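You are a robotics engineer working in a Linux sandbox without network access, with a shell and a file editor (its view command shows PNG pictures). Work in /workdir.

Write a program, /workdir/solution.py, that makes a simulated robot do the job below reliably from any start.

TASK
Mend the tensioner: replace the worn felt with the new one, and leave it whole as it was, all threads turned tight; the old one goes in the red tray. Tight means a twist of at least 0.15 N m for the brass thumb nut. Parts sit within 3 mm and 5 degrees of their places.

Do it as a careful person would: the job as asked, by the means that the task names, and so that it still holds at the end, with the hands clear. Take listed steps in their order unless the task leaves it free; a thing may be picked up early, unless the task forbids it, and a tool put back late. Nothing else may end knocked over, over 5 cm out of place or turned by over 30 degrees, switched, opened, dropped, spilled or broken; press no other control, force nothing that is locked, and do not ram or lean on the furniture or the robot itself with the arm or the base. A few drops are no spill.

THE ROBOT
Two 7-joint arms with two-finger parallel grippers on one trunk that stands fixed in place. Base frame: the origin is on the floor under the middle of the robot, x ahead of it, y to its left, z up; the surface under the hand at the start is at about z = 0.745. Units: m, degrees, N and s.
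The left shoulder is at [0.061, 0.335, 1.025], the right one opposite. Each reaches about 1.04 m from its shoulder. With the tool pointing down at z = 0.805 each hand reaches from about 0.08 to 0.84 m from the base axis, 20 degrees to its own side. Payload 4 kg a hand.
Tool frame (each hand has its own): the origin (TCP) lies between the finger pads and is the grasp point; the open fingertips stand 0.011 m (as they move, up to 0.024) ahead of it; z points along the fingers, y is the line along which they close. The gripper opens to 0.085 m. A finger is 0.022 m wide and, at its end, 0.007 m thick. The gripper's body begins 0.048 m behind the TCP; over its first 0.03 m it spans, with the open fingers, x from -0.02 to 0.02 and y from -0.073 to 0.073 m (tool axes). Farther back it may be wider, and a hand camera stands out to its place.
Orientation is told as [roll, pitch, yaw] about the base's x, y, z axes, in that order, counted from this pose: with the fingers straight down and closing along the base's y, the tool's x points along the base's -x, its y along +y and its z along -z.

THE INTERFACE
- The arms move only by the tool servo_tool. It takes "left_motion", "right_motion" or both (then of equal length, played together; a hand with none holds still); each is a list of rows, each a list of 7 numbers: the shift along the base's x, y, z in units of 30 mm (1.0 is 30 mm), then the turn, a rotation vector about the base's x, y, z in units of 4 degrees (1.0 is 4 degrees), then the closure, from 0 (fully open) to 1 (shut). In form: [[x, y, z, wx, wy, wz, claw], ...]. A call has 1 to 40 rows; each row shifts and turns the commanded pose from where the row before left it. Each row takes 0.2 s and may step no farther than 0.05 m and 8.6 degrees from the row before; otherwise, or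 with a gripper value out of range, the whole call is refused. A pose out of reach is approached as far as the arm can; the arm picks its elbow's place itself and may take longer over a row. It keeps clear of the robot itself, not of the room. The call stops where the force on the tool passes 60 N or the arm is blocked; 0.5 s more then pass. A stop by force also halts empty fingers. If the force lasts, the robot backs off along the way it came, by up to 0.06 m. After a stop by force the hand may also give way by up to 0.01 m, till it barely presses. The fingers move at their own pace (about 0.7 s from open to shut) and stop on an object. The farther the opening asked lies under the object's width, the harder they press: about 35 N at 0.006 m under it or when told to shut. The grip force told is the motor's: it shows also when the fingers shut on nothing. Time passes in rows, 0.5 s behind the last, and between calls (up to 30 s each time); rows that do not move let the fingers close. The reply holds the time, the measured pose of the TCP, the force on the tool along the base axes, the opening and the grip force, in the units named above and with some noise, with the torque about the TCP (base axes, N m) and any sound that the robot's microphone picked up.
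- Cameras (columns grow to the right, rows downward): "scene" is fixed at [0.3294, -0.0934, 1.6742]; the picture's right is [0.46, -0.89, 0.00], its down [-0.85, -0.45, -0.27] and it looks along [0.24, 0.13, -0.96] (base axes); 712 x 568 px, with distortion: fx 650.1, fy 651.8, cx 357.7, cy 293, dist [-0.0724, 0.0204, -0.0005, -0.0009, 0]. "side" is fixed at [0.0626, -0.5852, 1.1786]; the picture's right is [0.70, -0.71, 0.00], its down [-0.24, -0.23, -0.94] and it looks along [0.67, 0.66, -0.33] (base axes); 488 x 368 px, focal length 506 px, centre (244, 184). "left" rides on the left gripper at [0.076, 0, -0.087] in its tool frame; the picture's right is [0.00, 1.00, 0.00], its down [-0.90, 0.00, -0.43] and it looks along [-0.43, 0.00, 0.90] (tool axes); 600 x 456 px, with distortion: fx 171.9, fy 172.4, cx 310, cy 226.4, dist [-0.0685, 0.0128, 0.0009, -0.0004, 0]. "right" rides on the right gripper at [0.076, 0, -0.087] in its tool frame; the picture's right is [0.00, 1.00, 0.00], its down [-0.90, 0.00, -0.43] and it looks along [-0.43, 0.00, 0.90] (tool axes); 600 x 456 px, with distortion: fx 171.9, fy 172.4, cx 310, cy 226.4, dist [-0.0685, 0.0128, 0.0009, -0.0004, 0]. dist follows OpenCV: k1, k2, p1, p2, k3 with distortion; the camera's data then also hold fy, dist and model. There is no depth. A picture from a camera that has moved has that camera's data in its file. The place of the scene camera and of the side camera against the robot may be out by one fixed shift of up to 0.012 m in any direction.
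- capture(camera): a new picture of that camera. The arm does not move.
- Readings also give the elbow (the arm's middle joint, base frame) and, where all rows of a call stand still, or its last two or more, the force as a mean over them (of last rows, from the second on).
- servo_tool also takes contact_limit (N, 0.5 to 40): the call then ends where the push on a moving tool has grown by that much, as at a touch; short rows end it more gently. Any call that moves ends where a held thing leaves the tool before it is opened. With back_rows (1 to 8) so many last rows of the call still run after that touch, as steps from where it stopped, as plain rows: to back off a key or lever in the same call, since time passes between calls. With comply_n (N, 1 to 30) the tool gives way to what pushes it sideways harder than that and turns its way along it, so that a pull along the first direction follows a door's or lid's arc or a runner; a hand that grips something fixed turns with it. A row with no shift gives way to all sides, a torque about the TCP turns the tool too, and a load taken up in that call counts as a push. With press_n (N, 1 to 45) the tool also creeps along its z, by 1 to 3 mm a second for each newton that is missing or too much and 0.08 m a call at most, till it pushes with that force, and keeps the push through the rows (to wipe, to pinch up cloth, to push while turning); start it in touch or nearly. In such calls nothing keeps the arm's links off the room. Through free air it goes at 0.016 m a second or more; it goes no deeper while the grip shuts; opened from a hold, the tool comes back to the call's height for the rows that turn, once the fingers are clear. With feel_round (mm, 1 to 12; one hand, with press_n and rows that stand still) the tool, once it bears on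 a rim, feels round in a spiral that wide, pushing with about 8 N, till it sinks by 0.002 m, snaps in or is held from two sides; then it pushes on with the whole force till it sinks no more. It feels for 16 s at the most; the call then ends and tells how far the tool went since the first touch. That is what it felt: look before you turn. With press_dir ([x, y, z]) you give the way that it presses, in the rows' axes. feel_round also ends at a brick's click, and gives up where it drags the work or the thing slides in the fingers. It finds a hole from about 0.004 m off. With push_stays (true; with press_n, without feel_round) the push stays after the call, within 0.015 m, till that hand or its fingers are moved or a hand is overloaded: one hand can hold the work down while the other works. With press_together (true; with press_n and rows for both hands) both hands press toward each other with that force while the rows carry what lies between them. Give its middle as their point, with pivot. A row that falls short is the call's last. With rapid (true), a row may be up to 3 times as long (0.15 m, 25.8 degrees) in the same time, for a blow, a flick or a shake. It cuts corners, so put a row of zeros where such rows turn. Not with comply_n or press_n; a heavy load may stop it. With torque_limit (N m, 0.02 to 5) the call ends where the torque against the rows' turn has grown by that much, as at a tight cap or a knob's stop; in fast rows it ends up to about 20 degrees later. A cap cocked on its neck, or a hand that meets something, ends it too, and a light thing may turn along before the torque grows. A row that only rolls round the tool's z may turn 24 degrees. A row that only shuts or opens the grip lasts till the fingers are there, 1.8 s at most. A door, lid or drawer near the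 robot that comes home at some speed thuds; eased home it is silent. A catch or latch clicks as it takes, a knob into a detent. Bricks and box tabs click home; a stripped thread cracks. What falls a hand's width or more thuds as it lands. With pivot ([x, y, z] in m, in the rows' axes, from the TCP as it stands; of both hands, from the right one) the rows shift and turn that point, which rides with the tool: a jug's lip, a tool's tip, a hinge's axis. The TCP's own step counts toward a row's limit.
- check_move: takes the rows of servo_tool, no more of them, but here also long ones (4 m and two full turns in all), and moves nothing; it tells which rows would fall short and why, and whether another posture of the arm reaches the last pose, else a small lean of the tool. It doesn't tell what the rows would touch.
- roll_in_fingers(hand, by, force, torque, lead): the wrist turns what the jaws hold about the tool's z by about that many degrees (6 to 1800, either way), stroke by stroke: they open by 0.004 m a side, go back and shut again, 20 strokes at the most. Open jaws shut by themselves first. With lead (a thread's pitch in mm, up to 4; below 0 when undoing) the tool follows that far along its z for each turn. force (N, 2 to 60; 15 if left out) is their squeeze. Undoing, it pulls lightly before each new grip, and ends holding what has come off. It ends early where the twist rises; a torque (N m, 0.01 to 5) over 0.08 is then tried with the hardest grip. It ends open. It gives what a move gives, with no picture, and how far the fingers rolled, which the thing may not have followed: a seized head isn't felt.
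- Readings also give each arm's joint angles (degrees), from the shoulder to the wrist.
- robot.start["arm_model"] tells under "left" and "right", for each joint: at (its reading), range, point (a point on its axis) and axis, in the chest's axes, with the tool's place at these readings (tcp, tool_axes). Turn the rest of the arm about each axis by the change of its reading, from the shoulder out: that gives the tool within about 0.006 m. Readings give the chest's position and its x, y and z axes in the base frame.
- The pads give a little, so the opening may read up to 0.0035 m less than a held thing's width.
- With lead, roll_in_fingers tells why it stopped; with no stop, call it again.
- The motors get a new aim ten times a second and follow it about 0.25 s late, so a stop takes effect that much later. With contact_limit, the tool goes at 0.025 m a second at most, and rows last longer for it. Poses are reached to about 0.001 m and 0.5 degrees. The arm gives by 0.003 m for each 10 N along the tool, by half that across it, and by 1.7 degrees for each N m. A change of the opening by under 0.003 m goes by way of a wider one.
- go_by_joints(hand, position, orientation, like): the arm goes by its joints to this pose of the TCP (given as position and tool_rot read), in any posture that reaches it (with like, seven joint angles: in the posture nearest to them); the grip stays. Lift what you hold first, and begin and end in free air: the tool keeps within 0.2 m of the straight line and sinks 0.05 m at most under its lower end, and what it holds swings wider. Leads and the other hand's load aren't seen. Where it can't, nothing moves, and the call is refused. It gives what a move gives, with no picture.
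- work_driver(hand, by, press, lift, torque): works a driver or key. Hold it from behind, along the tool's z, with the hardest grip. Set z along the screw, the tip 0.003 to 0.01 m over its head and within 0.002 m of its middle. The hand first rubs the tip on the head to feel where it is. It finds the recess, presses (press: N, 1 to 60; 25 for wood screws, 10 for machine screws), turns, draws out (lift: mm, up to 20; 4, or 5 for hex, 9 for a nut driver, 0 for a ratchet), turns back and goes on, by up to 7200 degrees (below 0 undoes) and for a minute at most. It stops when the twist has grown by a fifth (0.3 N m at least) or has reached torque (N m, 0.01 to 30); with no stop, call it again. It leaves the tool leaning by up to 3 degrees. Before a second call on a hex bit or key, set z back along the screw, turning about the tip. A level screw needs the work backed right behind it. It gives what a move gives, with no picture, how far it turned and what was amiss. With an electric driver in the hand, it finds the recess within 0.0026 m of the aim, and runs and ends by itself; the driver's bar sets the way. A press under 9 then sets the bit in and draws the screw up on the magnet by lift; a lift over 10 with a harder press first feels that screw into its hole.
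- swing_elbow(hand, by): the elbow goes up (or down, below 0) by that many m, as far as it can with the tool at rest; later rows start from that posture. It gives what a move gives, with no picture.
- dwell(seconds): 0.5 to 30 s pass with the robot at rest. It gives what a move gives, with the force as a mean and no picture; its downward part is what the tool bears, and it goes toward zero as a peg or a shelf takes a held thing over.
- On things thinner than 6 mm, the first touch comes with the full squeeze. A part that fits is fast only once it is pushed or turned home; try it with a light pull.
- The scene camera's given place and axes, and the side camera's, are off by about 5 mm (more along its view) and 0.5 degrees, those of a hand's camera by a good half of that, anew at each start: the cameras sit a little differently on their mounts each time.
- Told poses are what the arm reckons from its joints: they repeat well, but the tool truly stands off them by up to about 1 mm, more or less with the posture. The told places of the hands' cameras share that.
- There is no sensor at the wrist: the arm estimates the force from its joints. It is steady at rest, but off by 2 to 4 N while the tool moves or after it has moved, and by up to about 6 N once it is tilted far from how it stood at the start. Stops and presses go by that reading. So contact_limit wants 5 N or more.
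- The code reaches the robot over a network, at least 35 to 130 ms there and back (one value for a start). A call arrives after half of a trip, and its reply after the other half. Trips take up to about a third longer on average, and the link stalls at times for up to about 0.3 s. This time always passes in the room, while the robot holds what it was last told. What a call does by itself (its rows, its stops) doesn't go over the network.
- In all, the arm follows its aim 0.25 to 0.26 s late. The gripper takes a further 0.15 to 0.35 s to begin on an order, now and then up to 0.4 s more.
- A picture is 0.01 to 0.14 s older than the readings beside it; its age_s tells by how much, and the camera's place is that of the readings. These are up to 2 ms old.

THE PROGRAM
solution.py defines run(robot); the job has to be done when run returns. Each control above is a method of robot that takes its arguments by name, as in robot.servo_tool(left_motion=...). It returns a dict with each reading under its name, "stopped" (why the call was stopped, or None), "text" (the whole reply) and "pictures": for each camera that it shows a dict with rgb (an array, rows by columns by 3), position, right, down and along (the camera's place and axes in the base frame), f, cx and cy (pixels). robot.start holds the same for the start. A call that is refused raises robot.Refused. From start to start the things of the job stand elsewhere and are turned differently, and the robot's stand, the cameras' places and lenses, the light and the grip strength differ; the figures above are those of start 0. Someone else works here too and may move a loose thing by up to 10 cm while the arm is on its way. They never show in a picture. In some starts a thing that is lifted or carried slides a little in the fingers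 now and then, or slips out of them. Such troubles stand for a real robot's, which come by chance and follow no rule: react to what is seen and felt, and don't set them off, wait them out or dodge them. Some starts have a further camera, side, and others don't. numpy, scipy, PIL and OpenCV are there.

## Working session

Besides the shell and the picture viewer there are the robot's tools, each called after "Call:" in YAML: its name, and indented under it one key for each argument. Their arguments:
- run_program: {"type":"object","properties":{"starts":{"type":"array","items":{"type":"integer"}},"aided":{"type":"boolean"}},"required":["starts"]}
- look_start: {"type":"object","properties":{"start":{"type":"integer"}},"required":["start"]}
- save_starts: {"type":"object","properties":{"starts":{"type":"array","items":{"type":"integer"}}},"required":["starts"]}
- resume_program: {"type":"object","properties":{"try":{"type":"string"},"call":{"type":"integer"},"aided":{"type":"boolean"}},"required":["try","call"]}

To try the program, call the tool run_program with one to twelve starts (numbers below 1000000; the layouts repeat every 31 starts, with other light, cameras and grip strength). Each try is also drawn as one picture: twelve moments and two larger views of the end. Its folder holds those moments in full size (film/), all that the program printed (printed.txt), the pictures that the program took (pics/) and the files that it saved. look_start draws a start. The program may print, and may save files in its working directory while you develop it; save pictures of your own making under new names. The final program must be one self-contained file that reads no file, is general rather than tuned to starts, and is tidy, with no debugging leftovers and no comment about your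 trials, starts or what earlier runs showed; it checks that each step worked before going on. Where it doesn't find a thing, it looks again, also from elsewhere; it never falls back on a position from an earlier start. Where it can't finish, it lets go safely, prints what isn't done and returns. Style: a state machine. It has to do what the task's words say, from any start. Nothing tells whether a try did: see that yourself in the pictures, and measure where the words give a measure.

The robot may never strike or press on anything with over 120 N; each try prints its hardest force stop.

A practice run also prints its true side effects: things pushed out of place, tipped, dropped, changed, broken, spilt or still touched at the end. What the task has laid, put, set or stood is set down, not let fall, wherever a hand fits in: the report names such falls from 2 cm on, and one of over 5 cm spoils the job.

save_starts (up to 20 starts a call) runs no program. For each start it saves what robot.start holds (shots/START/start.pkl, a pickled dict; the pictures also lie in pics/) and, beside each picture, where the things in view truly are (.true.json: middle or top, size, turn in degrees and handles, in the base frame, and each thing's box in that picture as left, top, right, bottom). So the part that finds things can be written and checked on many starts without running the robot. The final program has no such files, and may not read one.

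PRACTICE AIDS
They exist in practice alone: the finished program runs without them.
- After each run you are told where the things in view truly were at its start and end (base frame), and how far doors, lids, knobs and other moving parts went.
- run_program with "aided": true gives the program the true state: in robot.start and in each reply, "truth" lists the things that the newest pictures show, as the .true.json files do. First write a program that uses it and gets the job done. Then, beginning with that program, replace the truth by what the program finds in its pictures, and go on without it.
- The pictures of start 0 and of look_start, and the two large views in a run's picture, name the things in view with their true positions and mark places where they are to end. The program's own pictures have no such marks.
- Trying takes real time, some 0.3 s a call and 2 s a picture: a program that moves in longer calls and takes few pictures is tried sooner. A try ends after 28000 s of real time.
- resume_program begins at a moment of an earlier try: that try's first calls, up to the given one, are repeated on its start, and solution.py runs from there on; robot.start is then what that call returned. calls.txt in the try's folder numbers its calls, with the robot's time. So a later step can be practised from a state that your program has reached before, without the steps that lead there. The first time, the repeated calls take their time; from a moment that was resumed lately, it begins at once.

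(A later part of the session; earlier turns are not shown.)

```bash
cd /workdir; ls; wc -l src/*; cat build.sh; cat src/head.py; cat src/job.py
```

```text
__pycache__
body.py
build.sh
cam.py
caps.py
ev.py
lg.py
mont.py
pics
runs
shots
slides.py
solution.py
src
start0
sub.py
summ.py
v
xlib.py
   92 src/aided.py
  188 src/arm.py
   61 src/debug.py
   63 src/head.py
  586 src/job.py
  150 src/motion.py
   24 src/t_screw.py
   14 src/t_tight.py
   32 src/view.py
  249 src/vision.py
 1459 total
#!/bin/bash
cd /workdir
cat src/head.py src/vision.py src/arm.py src/job.py > solution.py
[ "$1" = debug ] && cat src/debug.py >> solution.py
python3 -m py_compile solution.py && wc -l solution.py
"""Mends the wire tensioner: takes the stack apart, swaps the felt and screws it tight again."""
from typing import NamedTuple

import cv2
import numpy as np
from scipy.optimize import least_squares
from scipy.spatial.transform import Rotation

UP = np.array([0.0, 0.0, 1.0])
STILL = np.zeros(3)

# The bench and the parts, in metres; heights count from the table top.
TABLE = 0.745
STUD_TOP = 0.047
PLATE_TOP = 0.004
LABEL_OFFSET = 0.0275
HOLDER_SEAT = 0.018
TRAY_SIZE = (0.100, 0.080)
TRAY_RIM = 0.020
TRAY_FLOOR = 0.004


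class Part(NamedTuple):
    name: str
    width: float      # where the fingers hold it
    height: float
    radius: float
    seat: float       # of its foot, when it sits on the stud
    tips: float       # how far over its foot the fingertips end
    rings: tuple      # its round edges, each as radius and height over its foot


NUT = Part("thumb nut", 0.0295, 0.013, 0.015, 0.035, 0.0015, ((0.0031, 0.013), (0.0147, 0.013)))
DISC = Part("pressure disc", 0.020, 0.015, 0.018, 0.020, 0.0055, ((0.0028, 0.015), (0.0102, 0.015), (0.018, 0.003)))
WORN = Part("worn felt", 0.0335, 0.006, 0.017, 0.014, 0.001, ((0.0035, 0.006), (0.017, 0.006)))
NEW = WORN._replace(name="new felt")


class Trouble(Exception):
    """The job cannot go on."""


class Slip(Exception):
    """The part has left the fingers."""


def at_height(point, z):
    return np.array([point[0], point[1], z])


def apart(a, b):
    return float(np.hypot(a[0] - b[0], a[1] - b[1]))


def direction(degrees):
    angle = np.radians(degrees)
    return np.stack([np.cos(angle), np.sin(angle), np.zeros_like(angle)], axis=-1)


def ramp(value, low, high):
    return np.clip((value - low) / (high - low), 0.0, 1.0)


# ---------------------------------------------------------------- the job

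BENCH = np.array([0.65, 0.0, TABLE])
REST = {"left": np.array([0.38, 0.20, 1.10]), "right": np.array([0.36, -0.42, 1.10])}
HOVER = 0.062         # the empty fingertips travel this high
CARRY = 0.036         # a carried part travels this high,
OVER_STUD = 0.053     # and this high near the stud
NUT_LOOSE = 0.041     # the nut's foot where the thread begins
PITCH = 0.001
STROKE = 120.0
TIGHT = 0.35          # N m at the wrist
SQUEEZE = 0.008       # the opening asked for lies this far under a part's width
SETBACKS = 14


class Job:
    """The state machine: each state is a method that returns the next state."""

    def __init__(self, robot):
        self.robot = robot
        self.arms = {side: Arm(robot, side) for side in ("left", "right")}
        self.arm = None
        self.todo = [("undo the thumb nut", NUT, self.unscrew),
                     ("take the thumb nut off", NUT, self.park),
                     ("take the pressure disc off", DISC, self.park),
                     ("put the worn felt in the tray", WORN, self.discard),
                     ("fit the new felt", NEW, self.fit),
                     ("fit the pressure disc", DISC, self.fit),
                     ("put the thumb nut on", NUT, self.fit),
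                     ("turn the thumb nut tight", NUT, self.screw)]
        self.setbacks = 0
        self.fix, self.marks = np.zeros(6), []      # the hand camera's correction, and the views it rests on
        self.stud = self.front = self.map = None    # the stud's axis at the table top; the way the plate faces
        self.tray = self.holder = None
        self.places = {}                            # the foot of each part
        self.grip_tilt = 0                          # the tool's lean at which the held part is level
        self.strokes = 0                            # how many strokes the thread is long

    @property
    def part(self):
        return self.todo[0][1]

    def run(self):
        state = self.survey
        try:
            while state:
                try:
                    state = state()
                except Slip:
                    state = self.slipped
        except (Trouble, self.robot.Refused) as reason:
            self.let_go()
            print(f"Stopped: {reason}. Not done: {'; '.join(step[0] for step in self.todo) or 'move the hand clear'}.")

    def retry(self, state, reason):
        self.setbacks += 1
        if self.setbacks > SETBACKS:
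            raise Trouble(reason)
        print(f"{reason}; trying again")
        return state

    def step_done(self):
        print(f"done: {self.todo.pop(0)[0]}")
        return self.next_step

    def next_step(self):
        if not self.todo:
            return self.withdraw
        _, part, goal = self.todo[0]
        if goal in (self.unscrew, self.screw) or self.arm.held:
            return goal
        if goal == self.discard and self.tray is None:
            return self.seek_tray
        return self.grip if self.on_stud(part) else self.find

    # ---- finding the bench

    def survey(self):
        """Finds the tensioner, the holder and the tray, and chooses the arm."""
        found = None
        for pictures in self.survey_pictures():
            for view in (View(pictures[name]) for name in ("scene", "side", "left", "right") if name in pictures):
                found = found or find_tensioner(view, BENCH, 0.5)
                if found:
                    self.note_loose_things(view, found[0])
            if found and self.holder is not None:
                break
        if not found:
            raise Trouble("the tensioner is not to be seen")
        top, self.front = found
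        self.stud = at_height(top, TABLE)

        def stretch(arm, point):
            return arm.model.stretch(at_height(point, TABLE + HOVER + tip_length(0.03)), attitude(0))

        def effort(arm):
            to_holder = 0 if self.holder is None else stretch(arm, self.holder)
            return stretch(arm, self.stud) + 0.3 * to_holder + 10 * max(0, stretch(arm, self.stud) - FULL_REACH)

        self.arm, idle = sorted(self.arms.values(), key=effort)
        idle.move(REST[idle.side], speed=0.2)
        return self.overview

    def survey_pictures(self):
        yield self.robot.start["pictures"]
        for tilt in (25, 45):
            for arm in self.arms.values():
                arm.move(REST[arm.side], attitude(0, tilt), speed=0.2)
            yield {name: self.robot.capture(camera=name)["pictures"][name] for name in ("scene", "left", "right")}

    def note_loose_things(self, view, near):
        """Takes the holder and the tray from a view if they are still unknown."""
        if self.holder is None:
            for _, top in find_holder(view, near, 0.4)[:1]:
                self.holder = self.places[NEW] = at_height(top, TABLE + HOLDER_SEAT)
        if self.tray is None:
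            for _, rim in find_tray(view, near, 0.4)[:1]:
                self.tray = at_height(rim, TABLE + TRAY_FLOOR)

    def overview(self):
        """Brings the hand over the bench and finds the nut with its camera."""
        arm = self.arm
        back = -direction(arm.heading(self.stud) + 25.0)
        if arm.go_by_joints(at_height(self.stud + 0.08 * back, TABLE + 0.185), attitude(arm.heading(self.stud))):
            raise Trouble("the way to the bench is blocked")
        self.marks, self.map = [], TableMap(self.stud)
        for shift in (STILL, 0.04 * back, -0.05 * UP):
            arm.move(arm.point + shift)
            view = self.look()
            if self.sight_nut(view, 0.045):
                self.note_loose_things(view, self.stud)
                return self.calibrate
        raise Trouble("the thumb nut is not to be seen from close by")

    def sight_nut(self, view, within):
        """Adds a view of the seated nut to those that fix the camera and the stud."""
        found = find_part(view, NUT, self.stud + NUT.seat * UP, within, 0.4)
        if found:
            self.marks.append((view.picture, view.pixels(centre_of(view, NUT, found[0][1]) + NUT.height * UP)))
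            self.fit_stud(0.001)
        return bool(found)

    def fit_stud(self, height_doubt):
        stack = (NUT.seat + NUT.height) * UP
        self.fix, top, miss = fit_camera(self.marks, self.stud + stack, height_doubt)
        self.stud = at_height(top, self.stud[2])
        return miss

    def circle_nut(self, turns):
        """Views the seated nut with the hand turned to several sides; tells whether each view shows it."""
        for turn in turns:
            self.arm.play(self.arm.steps_round_to(self.arm.heading(self.stud) + turn) + [Step()] * 2)
            if not self.sight_nut(self.look(), 0.02):
                return False
        return True

    def calibrate(self):
        """Views the nut from all round and touches its top: this gives the stud and the camera's error."""
        arm = self.arm
        arm.lead, arm.opening = -tip_length(0.03) * UP, 0.05
        self.travel(self.stud + (HOVER + 0.02) * UP, attitude(arm.heading(self.stud)))
        if not self.circle_nut((0, -STROKE / 2, -STROKE)):
            return self.retry(self.overview, "the thumb nut is not where it seemed to be")
        level = self.touch_nut() - NUT.seat - NUT.height
        if abs(level - TABLE) > 0.005:
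            return self.retry(self.overview, "the thumb nut is not felt where it was seen")
        self.stud = at_height(self.stud, level)
        self.fit_stud(0.0002)
        if not (self.reach_round_nut(self.stud + NUT.seat * UP) and self.circle_nut((-STROKE, 0))) or self.fit_stud(0.0002) > 1.0:
            self.rise(HOVER)
            return self.retry(self.overview, "the views of the thumb nut disagree")
        self.places.update({part: self.stud + part.seat * UP for part in (NUT, DISC, WORN)})
        return self.next_step

    def touch_nut(self):
        """The height of the seated nut's top, felt with the fingertips."""
        arm = self.arm
        top = self.stud + (NUT.seat + NUT.height) * UP
        arm.lead = -tip_length(0.015) * UP
        self.rise(HOVER)
        arm.set_opening(0.015)
        arm.move(top + 0.008 * UP, speed=0.05)
        height = arm.lower(top - 0.006 * UP, speed=0.01)
        arm.move(top + 0.010 * UP, speed=0.05)
        return height

    # ---- the thread

    def reach_round_nut(self, foot):
        arm = self.arm
        arm.lead = -(tip_length(NUT.width) + NUT.tips) * UP
        arm.set_opening(NUT.width + 0.011)
        arm.move(at_height(foot, arm.point[2]), attitude(arm.yaw))
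        return arm.lower(foot, speed=0.025) < foot[2] + 0.002

    def regrip_nut(self, foot, yaw):
        """Opens, winds the hand back to `yaw` and grips the nut again."""
        arm = self.arm
        arm.play([Step(opening=NUT.width + 0.010), *arm.steps_round_to(yaw), Step()])
        arm.true_aim()
        arm.play([*arm.steps_to(foot, attitude(yaw)), Step(opening=NUT.width - SQUEEZE)])
        if abs(arm.gap - NUT.width) > 0.0025:
            raise Trouble("the thumb nut is not between the fingers")

    def nut_lifts(self):
        """Tries the gripped nut with a light pull; a thread that holds it keeps the hand down."""
        before = self.arm.point[2]
        self.arm.play([Step(0.004 * UP), Step()])
        risen = self.arm.point[2] - before
        self.arm.play([Step(-0.004 * UP)])
        return risen > 0.002

    def unscrew(self):
        arm, rise = self.arm, PITCH * STROKE / 360
        if not self.reach_round_nut(self.places[NUT]):
            self.rise(HOVER)
            return self.retry(self.overview, "the fingers do not pass the thumb nut")
        expected = round((NUT_LOOSE - NUT.seat) / rise)
        while self.strokes < 2 * expected:
            foot = self.stud + min(NUT.seat + self.strokes * rise, NUT_LOOSE) * UP
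            self.regrip_nut(foot, arm.heading(self.stud) - STROKE)
            arm.play(spin(STROKE, rise))
            self.strokes += 1
            if self.strokes >= expected - 1 and self.nut_lifts():
                self.places[NUT] = self.stud + NUT_LOOSE * UP
                arm.steer_by(self.places[NUT])
                arm.held = NUT.width
                return self.step_done()
        raise Trouble("the thumb nut does not come off")

    def screw(self):
        """Starts the nut on its thread and runs it down."""
        arm, rise = self.arm, PITCH * STROKE / 360
        yaw, loose = arm.heading(self.stud), self.stud + NUT_LOOSE * UP
        if not self.reach_round_nut(loose):
            return self.retry(self.refit_nut, "the fingers do not pass the thumb nut")
        for _ in range(7):
            self.regrip_nut(loose, yaw)
            arm.play([Step(-0.002 * UP), *spin(-STROKE, -rise), Step(0.002 * UP)])
            if not self.nut_lifts():
                break
        else:
            return self.retry(self.refit_nut, "the thread does not take")
        for stroke in range(1, self.strokes + 6):
            self.regrip_nut(loose - min(stroke * rise, NUT_LOOSE - NUT.seat) * UP, yaw)
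            resists = arm.play(spin(-STROKE, -rise), torque_limit=0.25)
            if (resists or stroke >= self.strokes) and self.tighten(TIGHT if stroke < self.strokes + 3 else 0.7 * TIGHT):
                return self.check_stack
        raise Trouble("the thumb nut does not come tight")

    def tighten(self, torque):
        arm = self.arm
        arm.play([Step(opening=NUT.width + 0.010), *arm.steps_round_to(arm.heading(self.stud) - 20)])
        stop = arm.call("roll_in_fingers", by=90, force=25, torque=torque, lead=1000 * PITCH)
        return "torque asked" in (stop or "")

    def refit_nut(self):
        self.arm.set_opening(NUT.width + 0.011)
        self.rise(HOVER)
        self.todo[:0] = [("take the thumb nut off again", NUT, self.park), ("put the thumb nut on", NUT, self.fit)]
        return self.next_step

    def check_stack(self):
        """The tight nut must stand as high as it did before."""
        off = self.touch_nut() - self.stud[2] - NUT.seat - NUT.height
        if abs(off) > 0.002:
            raise Trouble(f"the thumb nut is tight {1000 * off:.1f} mm off its seat")
        return self.step_done()

    # ---- fetching a part

    def on_stud(self, part):
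        return part in self.places and apart(self.places[part], self.stud) < 0.001

    def support(self, point):
        """The foot of a part that lies at this place: on the plate, in the tray or on the table."""
        offset = point - self.stud
        if abs(offset @ self.front) < 0.037 and abs(offset @ np.cross(UP, self.front)) < 0.087:
            return at_height(point, self.stud[2] + PLATE_TOP)
        return at_height(point, self.stud[2] + (TRAY_FLOOR if self.in_tray(point) else 0))

    def on_holder(self, foot):
        return apart(foot, self.stud) > 0.028 and foot[2] > self.stud[2] + HOLDER_SEAT - 0.002

    def in_tray(self, point):
        return self.tray is not None and apart(point, self.tray) < 0.042

    def sightings(self, view, part, near, half):
        """Where a view shows the part lying, the likeliest place first."""
        level = at_height(near, self.stud[2] + PLATE_TOP / 2)
        found = [(score, self.support(foot)) for score, foot in find_part(view, part, level, half, 0.4)[:6]
                 if identify(view, foot) is part]
        if part is NEW:
            for _, top in find_holder(view, near, half + 0.045):
                found += [(score + 0.3, foot) for score, foot
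                          in find_part(view, NEW, at_height(top, self.stud[2] + HOLDER_SEAT), 0.008, 0.3)]
        return [foot for _, foot in sorted(found, key=lambda entry: -entry[0]) if apart(foot, self.stud) > 0.028]

    def scene(self):
        return View(self.robot.capture(camera="scene")["pictures"]["scene"])

    def lookout(self, point):
        """Raises the open hand over a point, but not behind the stud; tells whether it reaches there."""
        point = at_height(point + self.front * max(0.03, (self.stud - point) @ self.front + 0.02), TABLE + 0.14)
        tilt = self.arm.tilt_for(point)
        if tilt is not None:
            self.rise(HOVER)
            self.arm.opening = FULL_GAP
            self.travel(point, attitude(self.arm.heading(point), tilt))
        return tilt is not None

    def search_views(self, near):
        """Views of the bench round a point: from the scene camera, then from several places with the hand."""
        yield self.scene()
        along = np.cross(UP, self.front)
        for ahead, aside in ((0, 0), (0, -0.1), (0, 0.1), (0.08, 0.2), (0.1, 0), (0.08, -0.2)):
            if self.lookout(near) and self.lookout(near + ahead * self.front + aside * along):
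                views = self.look(), self.scene()
                self.lookout(near)
                yield from views

    def find(self):
        """Brings the open hand over the part, wherever it lies by now."""
        part = self.part
        near = self.places.get(part, self.stud)
        if part in self.places and self.close_in(part, near):
            return self.found
        doubted = []
        for view in self.search_views(near):
            for foot in self.sightings(view, part, near, 0.3)[:3]:
                if all(apart(foot, other) > 0.015 for other in doubted):
                    if self.close_in(part, foot):
                        return self.found
                    doubted.append(foot)
        raise Trouble(f"the {part.name} is not to be found")

    def close_in(self, part, foot):
        """Hovers over a place and follows the part from there until it lies right under the hand."""
        for _ in range(4):
            if not self.hover_over(part, foot):
                return False
            view = self.look()
            seen = self.sightings(view, part, foot, 0.13)
            if not seen:
                return False
            aimed, foot = foot, centre_of(view, part, seen[0], self.on_holder(seen[0]))
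            if apart(aimed, foot) < 0.012:
                self.places[part] = foot
                return True
        return False

    def found(self):
        foot = self.places[self.part]
        if self.on_holder(foot):
            self.holder = foot
        if self.part is WORN and self.in_tray(foot):
            return self.check_tray
        return self.grip

    def hover_over(self, part, foot):
        """Stands the open fingers over a part, turned so that they can come down beside it."""
        arm = self.arm
        above = at_height(foot, self.stud[2] + HOVER)
        tilt = 0 if apart(foot, self.stud) < 0.001 else arm.tilt_for(above)
        if tilt is None:
            return False
        self.rise(HOVER)
        yaw = arm.heading(foot) + (0 if tilt else self.free_turn(part, foot))
        tips = (-0.002 if self.on_holder(foot) else part.tips + 0.011 * np.sin(np.radians(tilt))) * UP
        arm.lead = -attitude(0, tilt).inv().apply(tips) - tip_length(part.width) * UP
        arm.opening, self.grip_tilt = part.width + 0.013, tilt
        self.travel(above, attitude(yaw, tilt))
        return True

    def free_turn(self, part, foot):
        """The least turn of the hand that keeps both fingers off the things round a part."""
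        post = 0.062 * np.cross(UP, self.front)
        things = [(self.stud, 0.019), (self.stud + 0.008 * self.front + post, 0.009), (self.stud + 0.008 * self.front - post, 0.009),
                  (self.holder, 0.030), (self.tray, 0.052)]
        things += [(place, other.radius) for other, place in self.places.items() if other is not part]
        things = [(place, radius) for place, radius in things if place is not None and apart(place, foot) > radius]

        def room(turn):
            finger = direction(self.arm.heading(foot) + turn + 90) * (part.width / 2 + 0.010)
            return min([0.016] + [apart(foot + side * finger, place) - radius for place, radius in things for side in (1, -1)])

        return max((0, 15, -20, -40, -60, -80, -100, -120, -140), key=room)

    def grip(self):
        arm, part = self.arm, self.part
        foot = self.places[part]
        if self.on_stud(part):
            self.hover_over(part, foot)
        else:
            arm.move(at_height(foot, self.stud[2] + HOVER))
        height = arm.lower(foot, speed=0.025)
        if height < foot[2] + 0.005:
            arm.set_opening(part.width - SQUEEZE)
            if abs(arm.gap - part.width) < 0.002:
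                centre = foot if self.on_stud(part) or self.on_holder(foot) else self.held_centre(foot, 0.005)
                if centre is not None:
                    arm.steer_by(centre)
                    arm.held = part.width
                    return self.todo[0][2]
            arm.set_opening(part.width + 0.013)
        self.rise(HOVER)
        return self.retry(self.find, f"the {part.name} is not in the fingers")

    def held_centre(self, foot, within):
        view = self.look()
        found = find_part(view, self.part, foot, within, 0.3)
        return centre_of(view, self.part, found[0][1]) if found else None

    def slipped(self):
        """The part has fallen back onto the stud, or lies near where the hand is."""
        arm, part = self.arm, self.part
        if apart(arm.point, self.stud) < 0.006:
            self.places[part] = self.stud + (NUT_LOOSE if part is NUT else part.seat) * UP
        else:
            self.places[part] = self.support(arm.point)
        if part is NUT and self.on_stud(NUT) and self.todo[0][2] == self.park:
            self.todo.insert(0, ("undo the thumb nut", NUT, self.unscrew))
        arm.held = None
        arm.set_opening(part.width + 0.013)
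        self.rise(HOVER)
        return self.retry(self.next_step, f"the {part.name} slipped out")

    # ---- putting a part down

    def carry_floor(self, point):
        return self.stud[2] + np.interp(apart(point, self.stud), [0.05, 0.075], [OVER_STUD, CARRY])

    def carry(self, goal, tilt):
        """Lifts the held part and takes it over `goal`, no higher than it has to be."""
        arm = self.arm
        sag = self.part.radius * np.sin(np.radians(abs(tilt - self.grip_tilt)))
        lifted = at_height(arm.point, self.carry_floor(arm.point))
        if arm.point[2] < lifted[2] - 0.002:
            arm.move(lifted, speed=0.04)
            if arm.point[2] < lifted[2] - 0.004:
                raise Slip
        self.travel(at_height(goal, self.carry_floor(goal) + sag), attitude(arm.heading(goal), tilt), 0.1, self.carry_floor)

    def release(self, foot, wider=0.012):
        self.arm.held = None
        self.places[self.part] = foot
        self.arm.set_opening(self.part.width + wider)
        self.rise(HOVER)

    def free_spot(self):
        """The nearest piece of bare table with room for the fingers, on the robot's side of the stud."""
        for part, place in self.places.items():
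            if part is not self.part:
                self.map.block(place, part.radius)
        self.map.block(self.stud, 0.04)
        points, room = self.map.points, self.map.room()
        offset = points - self.stud
        stretch = self.arm.model.stretch(points + (HOVER + tip_length(0.03)) * UP, attitude(0))
        cost = np.linalg.norm(offset, axis=-1) + 8 * np.maximum(0, 0.048 - room)
        cost[(room < 0.028) | (offset @ self.front < 0) | (stretch > EASY_REACH)] = np.inf
        if np.isinf(cost.min()):
            raise Trouble("there is no free place on the table")
        return at_height(points.reshape(-1, 3)[cost.argmin()], self.stud[2])

    def set_aside(self):
        """Sets the held part down on bare table; tells whether that worked."""
        self.look()
        spot = self.free_spot()
        self.carry(spot, self.grip_tilt)
        self.arm.move(spot + 0.016 * UP, speed=0.025, contact_limit=6)
        if -0.005 < self.arm.lower(spot - 0.006 * UP) - spot[2] < 0.012:
            self.release(spot)
            return True
        self.map.block(spot, 0.02)
        return False

    def park(self):
        if not self.set_aside():
            return self.retry(self.park, f"the {self.part.name} finds no footing")
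        return self.step_done()

    def regrasp(self):
        """Puts the part down, so that it can be picked up afresh."""
        if not self.set_aside():
            return self.retry(self.regrasp, f"the {self.part.name} finds no footing")
        return self.next_step

    def sight_tray(self, view, near, half):
        found = find_tray(view, near, half)
        self.tray = at_height(found[0][1], self.stud[2] + TRAY_FLOOR) if found else None
        return bool(found)

    def seek_tray(self):
        for view in self.search_views(self.stud):
            if self.sight_tray(view, self.stud, 0.45):
                return self.next_step
        raise Trouble("the red tray is not to be found")

    def carry_to_tray(self):
        tilt = self.arm.tilt_for(at_height(self.tray, self.stud[2] + HOVER))
        if tilt is None:
            raise Trouble("the red tray is out of reach")
        self.carry(self.tray, tilt)
        return tilt

    def discard(self):
        """Lays the worn felt in the middle of the tray."""
        aimed = self.tray
        self.carry_to_tray()
        if not (self.sight_tray(self.look(), aimed, 0.2) or self.sight_tray(self.scene(), aimed, 0.25)):
            return self.retry(self.regrasp, "the red tray has gone")
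        if apart(aimed, self.tray) > 0.03:
            return self.retry(self.discard, "the red tray stands elsewhere")
        sag = WORN.radius * np.sin(np.radians(abs(self.carry_to_tray() - self.grip_tilt)))
        if self.arm.lower(self.tray - 0.004 * UP, speed=0.02) > self.tray[2] + sag + 0.009:
            return self.retry(self.discard, "the worn felt does not reach the tray's floor")
        self.release(self.tray, wider=0.008)
        return self.check_tray

    def check_tray(self):
        view = self.look()
        if self.sight_tray(view, self.tray, 0.2):
            for _, foot in find_part(view, WORN, self.tray, 0.04, 0.3)[:1]:
                self.places[WORN] = foot
                return self.step_done()
        return self.retry(self.next_step, "the worn felt is not in the tray")

    def fit(self):
        """Puts the held part over the stud and lowers it to its seat."""
        arm, part = self.arm, self.part
        self.carry(self.stud, self.grip_tilt)
        centre = self.held_centre(arm.point, 0.008)
        if centre is None or apart(centre, arm.point) > 0.002:
            return self.retry(self.regrasp, f"the {part.name} has shifted in the fingers")
        arm.steer_by((centre + arm.point) / 2)
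        if apart(arm.point, self.stud) > 0.0004:
            arm.move(at_height(self.stud, arm.point[2]))
        seat = self.stud + (NUT_LOOSE if part is NUT else part.seat) * UP
        goal = seat
        for _ in range(3):
            if abs(arm.lower(goal - 0.004 * UP) - seat[2]) < (0.003 if part is NUT else 0.0038):
                self.release(seat)
                return self.step_done()
            arm.play([Step()] * 3, press_n=8, feel_round=4, press_dir=[0, 0, -1])
            goal = at_height(arm.point, seat[2])
        return self.retry(self.regrasp, f"the {part.name} does not go over the stud")

    # ---- small helpers and the end

    def look(self):
        arm = self.arm
        view = View(self.robot.capture(camera=arm.side)["pictures"][arm.side], self.fix)
        self.map.update(view, arm.tcp, arm.turn)
        return view

    def rise(self, height):
        """Lifts the working point straight up to this height over the table, if it is lower."""
        if self.arm.point[2] < self.stud[2] + height - 0.005:
            self.arm.move(at_height(self.arm.point, self.stud[2] + height), speed=0.08)

    def travel(self, goal, turn, speed=0.15, floor=None):
        stop = self.arm.move(goal, turn, speed, floor)
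        if stop:
            raise Trouble(f"the hand's way is blocked: {stop}")

    def withdraw(self):
        self.rise(HOVER)
        self.arm.move(at_height(self.arm.point + 0.1 * self.front, TABLE + 0.17))
        return None

    def let_go(self):
        """Sets down whatever is held, opens the fingers and moves the hand clear."""
        if self.map is None:
            return
        try:
            if self.arm.held:
                self.arm.lower(at_height(self.arm.point, self.stud[2] - 0.004))
        except (Slip, self.robot.Refused):
            pass
        self.arm.held = None
        self.arm.set_opening(min(FULL_GAP, self.arm.gap + 0.012))
        self.withdraw()


def run(robot):
    Job(robot).run()
```

```bash
cd /workdir; cat src/vision.py
```

```text
# ---------------------------------------------------------------- seeing

class View:
    """A picture with its camera's model; `fix` shifts and turns the camera in its own axes."""

    def __init__(self, picture, fix=np.zeros(6)):
        self.picture = picture
        self.rgb = np.asarray(picture["rgb"])[..., :3]
        axes = np.array([picture["right"], picture["down"], picture["along"]], float)
        self.origin = np.array(picture["position"], float) + fix[:3] @ axes
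        self.axes = Rotation.from_rotvec(fix[3:]).as_matrix() @ axes
        self.focal = np.array([picture["f"], picture.get("fy", picture["f"])], float)
        self.centre = np.array([picture["cx"], picture["cy"]], float)
        self.dist = np.zeros(5) if picture.get("dist") is None else np.array(picture["dist"], float)
        self.size = np.array(self.rgb.shape[1::-1])

    def pixels(self, points):
        local = (np.asarray(points, float) - self.origin) @ self.axes.T
        depth = np.maximum(local[..., 2], 1e-6)
        x, y = local[..., 0] / depth, local[..., 1] / depth
        r2 = x * x + y * y
        k1, k2, p1, p2, k3 = self.dist
        gain = 1 + r2 * (k1 + r2 * (k2 + r2 * k3))
        bent = np.stack([x * gain + 2 * p1 * x * y + p2 * (r2 + 2 * x * x),
                         y * gain + 2 * p2 * x * y + p1 * (r2 + 2 * y * y)], axis=-1)
        in_field = r2 < 0.4 * np.sum((self.size / self.focal) ** 2)
        return np.where(in_field[..., None], bent * self.focal + self.centre, -10.0)

    def sample(self, points):
        """The colours at a grid of points, and which of these points the picture shows."""
        at = self.pixels(points).astype(np.float32)
        shown = np.all((at > 1) & (at < self.size - 2), axis=-1)
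        colours = cv2.remap(self.rgb.astype(np.float32), at, None, cv2.INTER_CUBIC, borderMode=cv2.BORDER_REPLICATE)
        return np.maximum(colours, 0) * shown[..., None], shown

    def white(self, near, half=0.2):
        """The colour of the table, the brightest wide surface round a point."""
        colours, shown = self.sample(square(near, half, half / 40))
        colours = colours[shown]
        if len(colours) < 50:
            return np.full(3, 255.0)
        level = colours.min(axis=1)
        low, high = np.percentile(level, [75, 92])
        return np.median(colours[(level >= low) & (level <= high)], axis=0) + 1


def square(centre, half, step):
    line = np.arange(-round(half / step), round(half / step) + 1) * step
    x, y = np.meshgrid(line, line)
    return np.stack([x, y, np.zeros_like(x)], axis=-1) + centre


class Plan:
    """A view redrawn from straight above, on the level plane through `centre`."""

    def __init__(self, view, centre, half, step, white):
        self.step = step
        self.points = square(centre, half, step)
        colours, self.shown = view.sample(self.points)
        self.rgb = (colours / white).astype(np.float32)
        red, green, blue = np.moveaxis(self.rgb, -1, 0)
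        self.light = self.rgb.mean(axis=-1)
        self.yellow = (green - blue) / (green + blue + 0.05)
        self.red = (red - green) / (red + green + 0.05)

    def offsets(self, reach):
        return np.moveaxis(square(STILL, reach + 2 * self.step, self.step)[..., :2], -1, 0)

    def mean(self, layer, weights):
        return cv2.filter2D(layer.astype(np.float32), -1, (weights / np.abs(weights).sum()).astype(np.float32))

    def zone(self, layer, inner, outer):
        """The layer's mean between two circles round each point."""
        radius = np.hypot(*self.offsets(outer))
        return self.mean(layer, 1.0 * ((radius >= inner) & (radius <= outer)))

    def slopes(self):
        level = np.log(self.rgb + 0.1)
        per_mm = 0.001 / (8 * self.step)
        return cv2.Sobel(level, -1, 1, 0) * per_mm, cv2.Sobel(level, -1, 0, 1) * per_mm

    def edges(self):
        return np.sqrt(sum(slope ** 2 for slope in self.slopes()).sum(axis=-1))

    def ring(self, radius):
        """How well the edges round each point follow a circle: 1 for a whole one, 0 for none."""
        dx, dy = self.slopes()
        energy = (dx * dx + dy * dy).sum(axis=-1) + 0.03 ** 2
        x, y = self.offsets(radius)
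        weights = np.maximum(0, 1 - np.abs(np.hypot(x, y) - radius) / (1.2 * self.step))
        angle = 2 * np.arctan2(y, x)
        fit = 0
        for layer, wave in (((dx * dx - dy * dy), np.cos(angle)), (2 * dx * dy, np.sin(angle))):
            fit = fit + cv2.filter2D(layer.sum(axis=-1) / energy, -1, (weights * wave / weights.sum()).astype(np.float32))
        return fit

    def peaks(self, score, least, spacing=0.02):
        """The local maxima of a score as (value, point), the best first."""
        size = 2 * int(spacing / self.step) + 1
        score = (score * self.shown).astype(np.float32)
        top = (score >= least) & (score >= cv2.dilate(score, np.ones((size, size), np.uint8)))
        return sorted(zip(score[top], self.points[top]), key=lambda peak: -peak[0])


def find_tensioner(view, near, half):
    """The top of the brass nut on its labelled plate, and the way the label faces; or None."""
    white = view.white(at_height(near, TABLE), half)
    plan = Plan(view, at_height(near, TABLE + NUT.seat + NUT.height), half, 0.002, white)
    brass = ramp(plan.yellow, 0.12, 0.28)
    ways = direction(np.arange(0.0, 360.0, 2.0))[:, None]
    line = np.cross(UP, ways) * np.linspace(-0.036, 0.036, 25)[:, None]
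    found = []
    for score, top in plan.peaks(plan.zone(brass, 0.004, 0.013) - plan.zone(brass, 0.018, 0.026), 0.8):
        foot = at_height(top, TABLE + PLATE_TOP)
        light = lambda out: np.log((view.sample(foot + ways * out + line)[0] / white).mean(axis=-1) + 0.1)
        contrast = np.max([np.clip(np.minimum(light(out - 0.008), light(out + 0.008)) - light(out), -0.1, 0.3).mean(axis=1)
                           for out in LABEL_OFFSET + np.arange(-0.004, 0.005, 0.002)], axis=0)
        contrast[ways[:, 0] @ top > 0] = 0
        if contrast.max() > 0.12:
            found.append((contrast.max() * score, top, ways[contrast.argmax(), 0]))
    return max(found, key=lambda entry: entry[0])[1:] if found else None


def find_holder(view, near, half):
    """Where a white felt lies on the black holder, as (score, top of the felt)."""
    white = view.white(at_height(near, TABLE), half)
    top = Plan(view, at_height(near, TABLE + HOLDER_SEAT + NEW.height), half, 0.002, white)
    base = Plan(view, at_height(near, TABLE + 0.005), half, 0.002, white)
    pale, black = ramp(top.light, 0.35, 0.55) * (top.yellow < 0.2), ramp(base.light, 0.55, 0.35)
    score = top.zone(pale, 0.006, 0.014) * base.zone(black, 0.020, 0.028) * base.zone(1 - black, 0.036, 0.044)
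    return top.peaks(score, 0.6)


def find_tray(view, near, half):
    """Where the red tray stands, as (score, middle of its rim)."""
    white = view.white(at_height(near, TABLE), half)
    plan = Plan(view, at_height(near, TABLE + TRAY_RIM), half, 0.003, white)
    red = ramp(plan.red, 0.16, 0.28) * (plan.yellow < 0.2)
    layer = red - (1 - red) * ramp(plan.light, 0.4, 0.6)
    x, y = plan.offsets(np.hypot(*TRAY_SIZE) / 2)
    fits = []
    for along in direction(np.arange(0.0, 180.0, 7.5)):
        inside = (np.abs(x * along[0] + y * along[1]) < TRAY_SIZE[0] / 2) & (np.abs(y * along[0] - x * along[1]) < TRAY_SIZE[1] / 2)
        fits.append(plan.mean(layer, 1.0 * inside))
    return plan.peaks(np.max(fits, axis=0), 0.27, 0.05)


def likeness(plan, part):
    """How well the colours round each point suit the part's top, from 0 to 1."""
    brass, dark = ramp(plan.yellow, 0.15, 0.3), ramp(plan.light, 0.55, 0.4)
    plain = ramp(plan.red, 0.3, 0.2)
    if part is NUT:
        return plan.zone(brass, 0.005, 0.012)
    if part is WORN:
        return plan.zone(dark * plain * ramp(plan.yellow, 0.42, 0.3), 0.006, 0.014)
    pale = ramp(plan.light, 0.25, 0.4) * plain * (1 - brass)
    if part is NEW:
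        return plan.zone(pale * ramp(plan.edges(), 0.25, 0.1), 0.007, 0.0135)
    face = plan.zone(plan.light, 0.0045, 0.009)
    return plan.zone(pale, 0.0045, 0.009) * ramp(plan.zone(plan.light, 0, 0.0016) / (face + 0.01), 0.9, 0.65)


def find_part(view, part, foot, half, least=0.2):
    """Where the part lies level with `foot` and near it, as (score, its foot)."""
    white = view.white(at_height(foot, TABLE))
    plans = {rise: Plan(view, foot + rise * UP, half + 0.022, 0.001, white) for _, rise in part.rings}
    weights = np.sqrt([radius for radius, _ in part.rings])
    fit = np.average([plans[rise].ring(radius) for radius, rise in part.rings], axis=0, weights=weights)
    top = plans[part.height]
    peaks = top.peaks(fit * likeness(top, part), least, 0.01)
    return [(score, point - part.height * UP) for score, point in peaks if apart(point, foot) <= half]


def identify(view, foot):
    """Which part it is that lies at this place."""
    return max((NUT, DISC, WORN, NEW), key=lambda part: max([0] + [score for score, _ in find_part(view, part, foot, 0.014)]))


def centre_of(view, part, foot, on_pin=False):
    """The part's foot to a fraction of a millimetre, from the edges of its top; a pin hides those of its hole."""
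    ways = direction(np.arange(0.0, 360.0, 7.5))
    rays = np.arange(len(ways))
    reach = np.arange(-0.002, 0.00201, 0.00025)
    rings = part.rings[1:] if on_pin else part.rings[:1] if part in (NUT, DISC) else part.rings
    radii = [radius for radius, _ in rings]
    centre = foot + part.height * UP
    for _ in range(3):
        edges = []
        for radius in radii:
            colours = np.sqrt(view.sample(centre + ways[:, None] * (radius + reach)[:, None])[0] + 5)
            change = colours[:, 4:] - colours[:, :-4]
            if part is NUT:
                strength = change[..., 0] - change[..., 2]
            elif part is DISC:
                strength = change.sum(axis=-1)
            else:
                strength = np.linalg.norm(change, axis=-1)
            k = np.clip(strength.argmax(axis=1), 1, strength.shape[1] - 2)
            before, peak, after = (strength[rays, k + shift] for shift in (-1, 0, 1))
            between = np.clip(0.5 * (before - after) / np.minimum(before - 2 * peak + after, -1e-6), -1, 1)
            edges.append(1000 * ways[:, :2] * (radius + reach[k + 2] + 0.00025 * between)[:, None])
        misfit = lambda x: np.concatenate([np.linalg.norm(edge - x[:2], axis=1) - size for edge, size in zip(edges, x[2:])])
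        fit = least_squares(misfit, np.r_[0, 0, 1000 * np.array(radii)], loss="cauchy", f_scale=0.3)
        centre = centre + np.r_[fit.x[:2], 0] / 1000
    return centre - part.height * UP


def fit_camera(marks, top, height_doubt):
    """The hand camera's true mounting and the nut's true top, from its (picture, pixel) in several views."""
    def unpack(x):
        return np.r_[x[:3] / 1000, np.radians(x[3:6])], top + x[6:] / 1000

    def misfit(x):
        fix, point = unpack(x)
        seen = np.concatenate([View(picture, fix).pixels(point) - pixel for picture, pixel in marks])
        return np.r_[seen / 0.25, x[:3] / 3.0, x[3:6] / 0.3, x[6:8] / 30, x[8] / (1000 * height_doubt)]

    fit = least_squares(misfit, np.zeros(9))
    return (*unpack(fit.x), 0.25 * np.abs(fit.fun[:2 * len(marks)]).max())


class TableMap:
    """Where the hand camera last saw bare table."""
    HALF, STEP = 0.27, 0.003

    def __init__(self, centre):
        self.centre = centre
        self.points = square(centre, self.HALF, self.STEP)
        self.bare = np.zeros(self.points.shape[:2], bool)

    def update(self, view, tcp, turn):
        plan = Plan(view, self.centre, self.HALF, self.STEP, view.white(at_height(tcp, TABLE)))
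        bare = (plan.light > 0.45) & (np.abs(plan.yellow) < 0.08) & (np.abs(plan.red) < 0.08) & (plan.edges() < 0.05)
        camera, rays = (view.origin - tcp) @ turn.as_matrix(), (self.points - view.origin) @ turn.as_matrix()
        at_tips = camera + rays * (camera[2] + 0.026) / np.maximum(-rays[..., 2:], 1e-6)
        past_tips = at_tips[..., 0] + 0.026
        behind_fingers = (past_tips > 0) & (np.abs(at_tips[..., 1]) < 0.05 + 1.5 * past_tips)
        near = np.linalg.norm(rays, axis=-1) < 0.36
        seen = cv2.erode((plan.shown & near & ~behind_fingers).astype(np.uint8), np.ones((5, 5), np.uint8)) > 0
        self.bare[seen] = bare[seen]

    def block(self, point, radius):
        self.bare[np.linalg.norm((self.points - point)[..., :2], axis=-1) < radius] = False

    def room(self):
        """Each point's distance from anything that is not bare table."""
        return self.STEP * cv2.distanceTransform(np.pad(self.bare, 1).astype(np.uint8), cv2.DIST_L2, 5)[1:-1, 1:-1]
```

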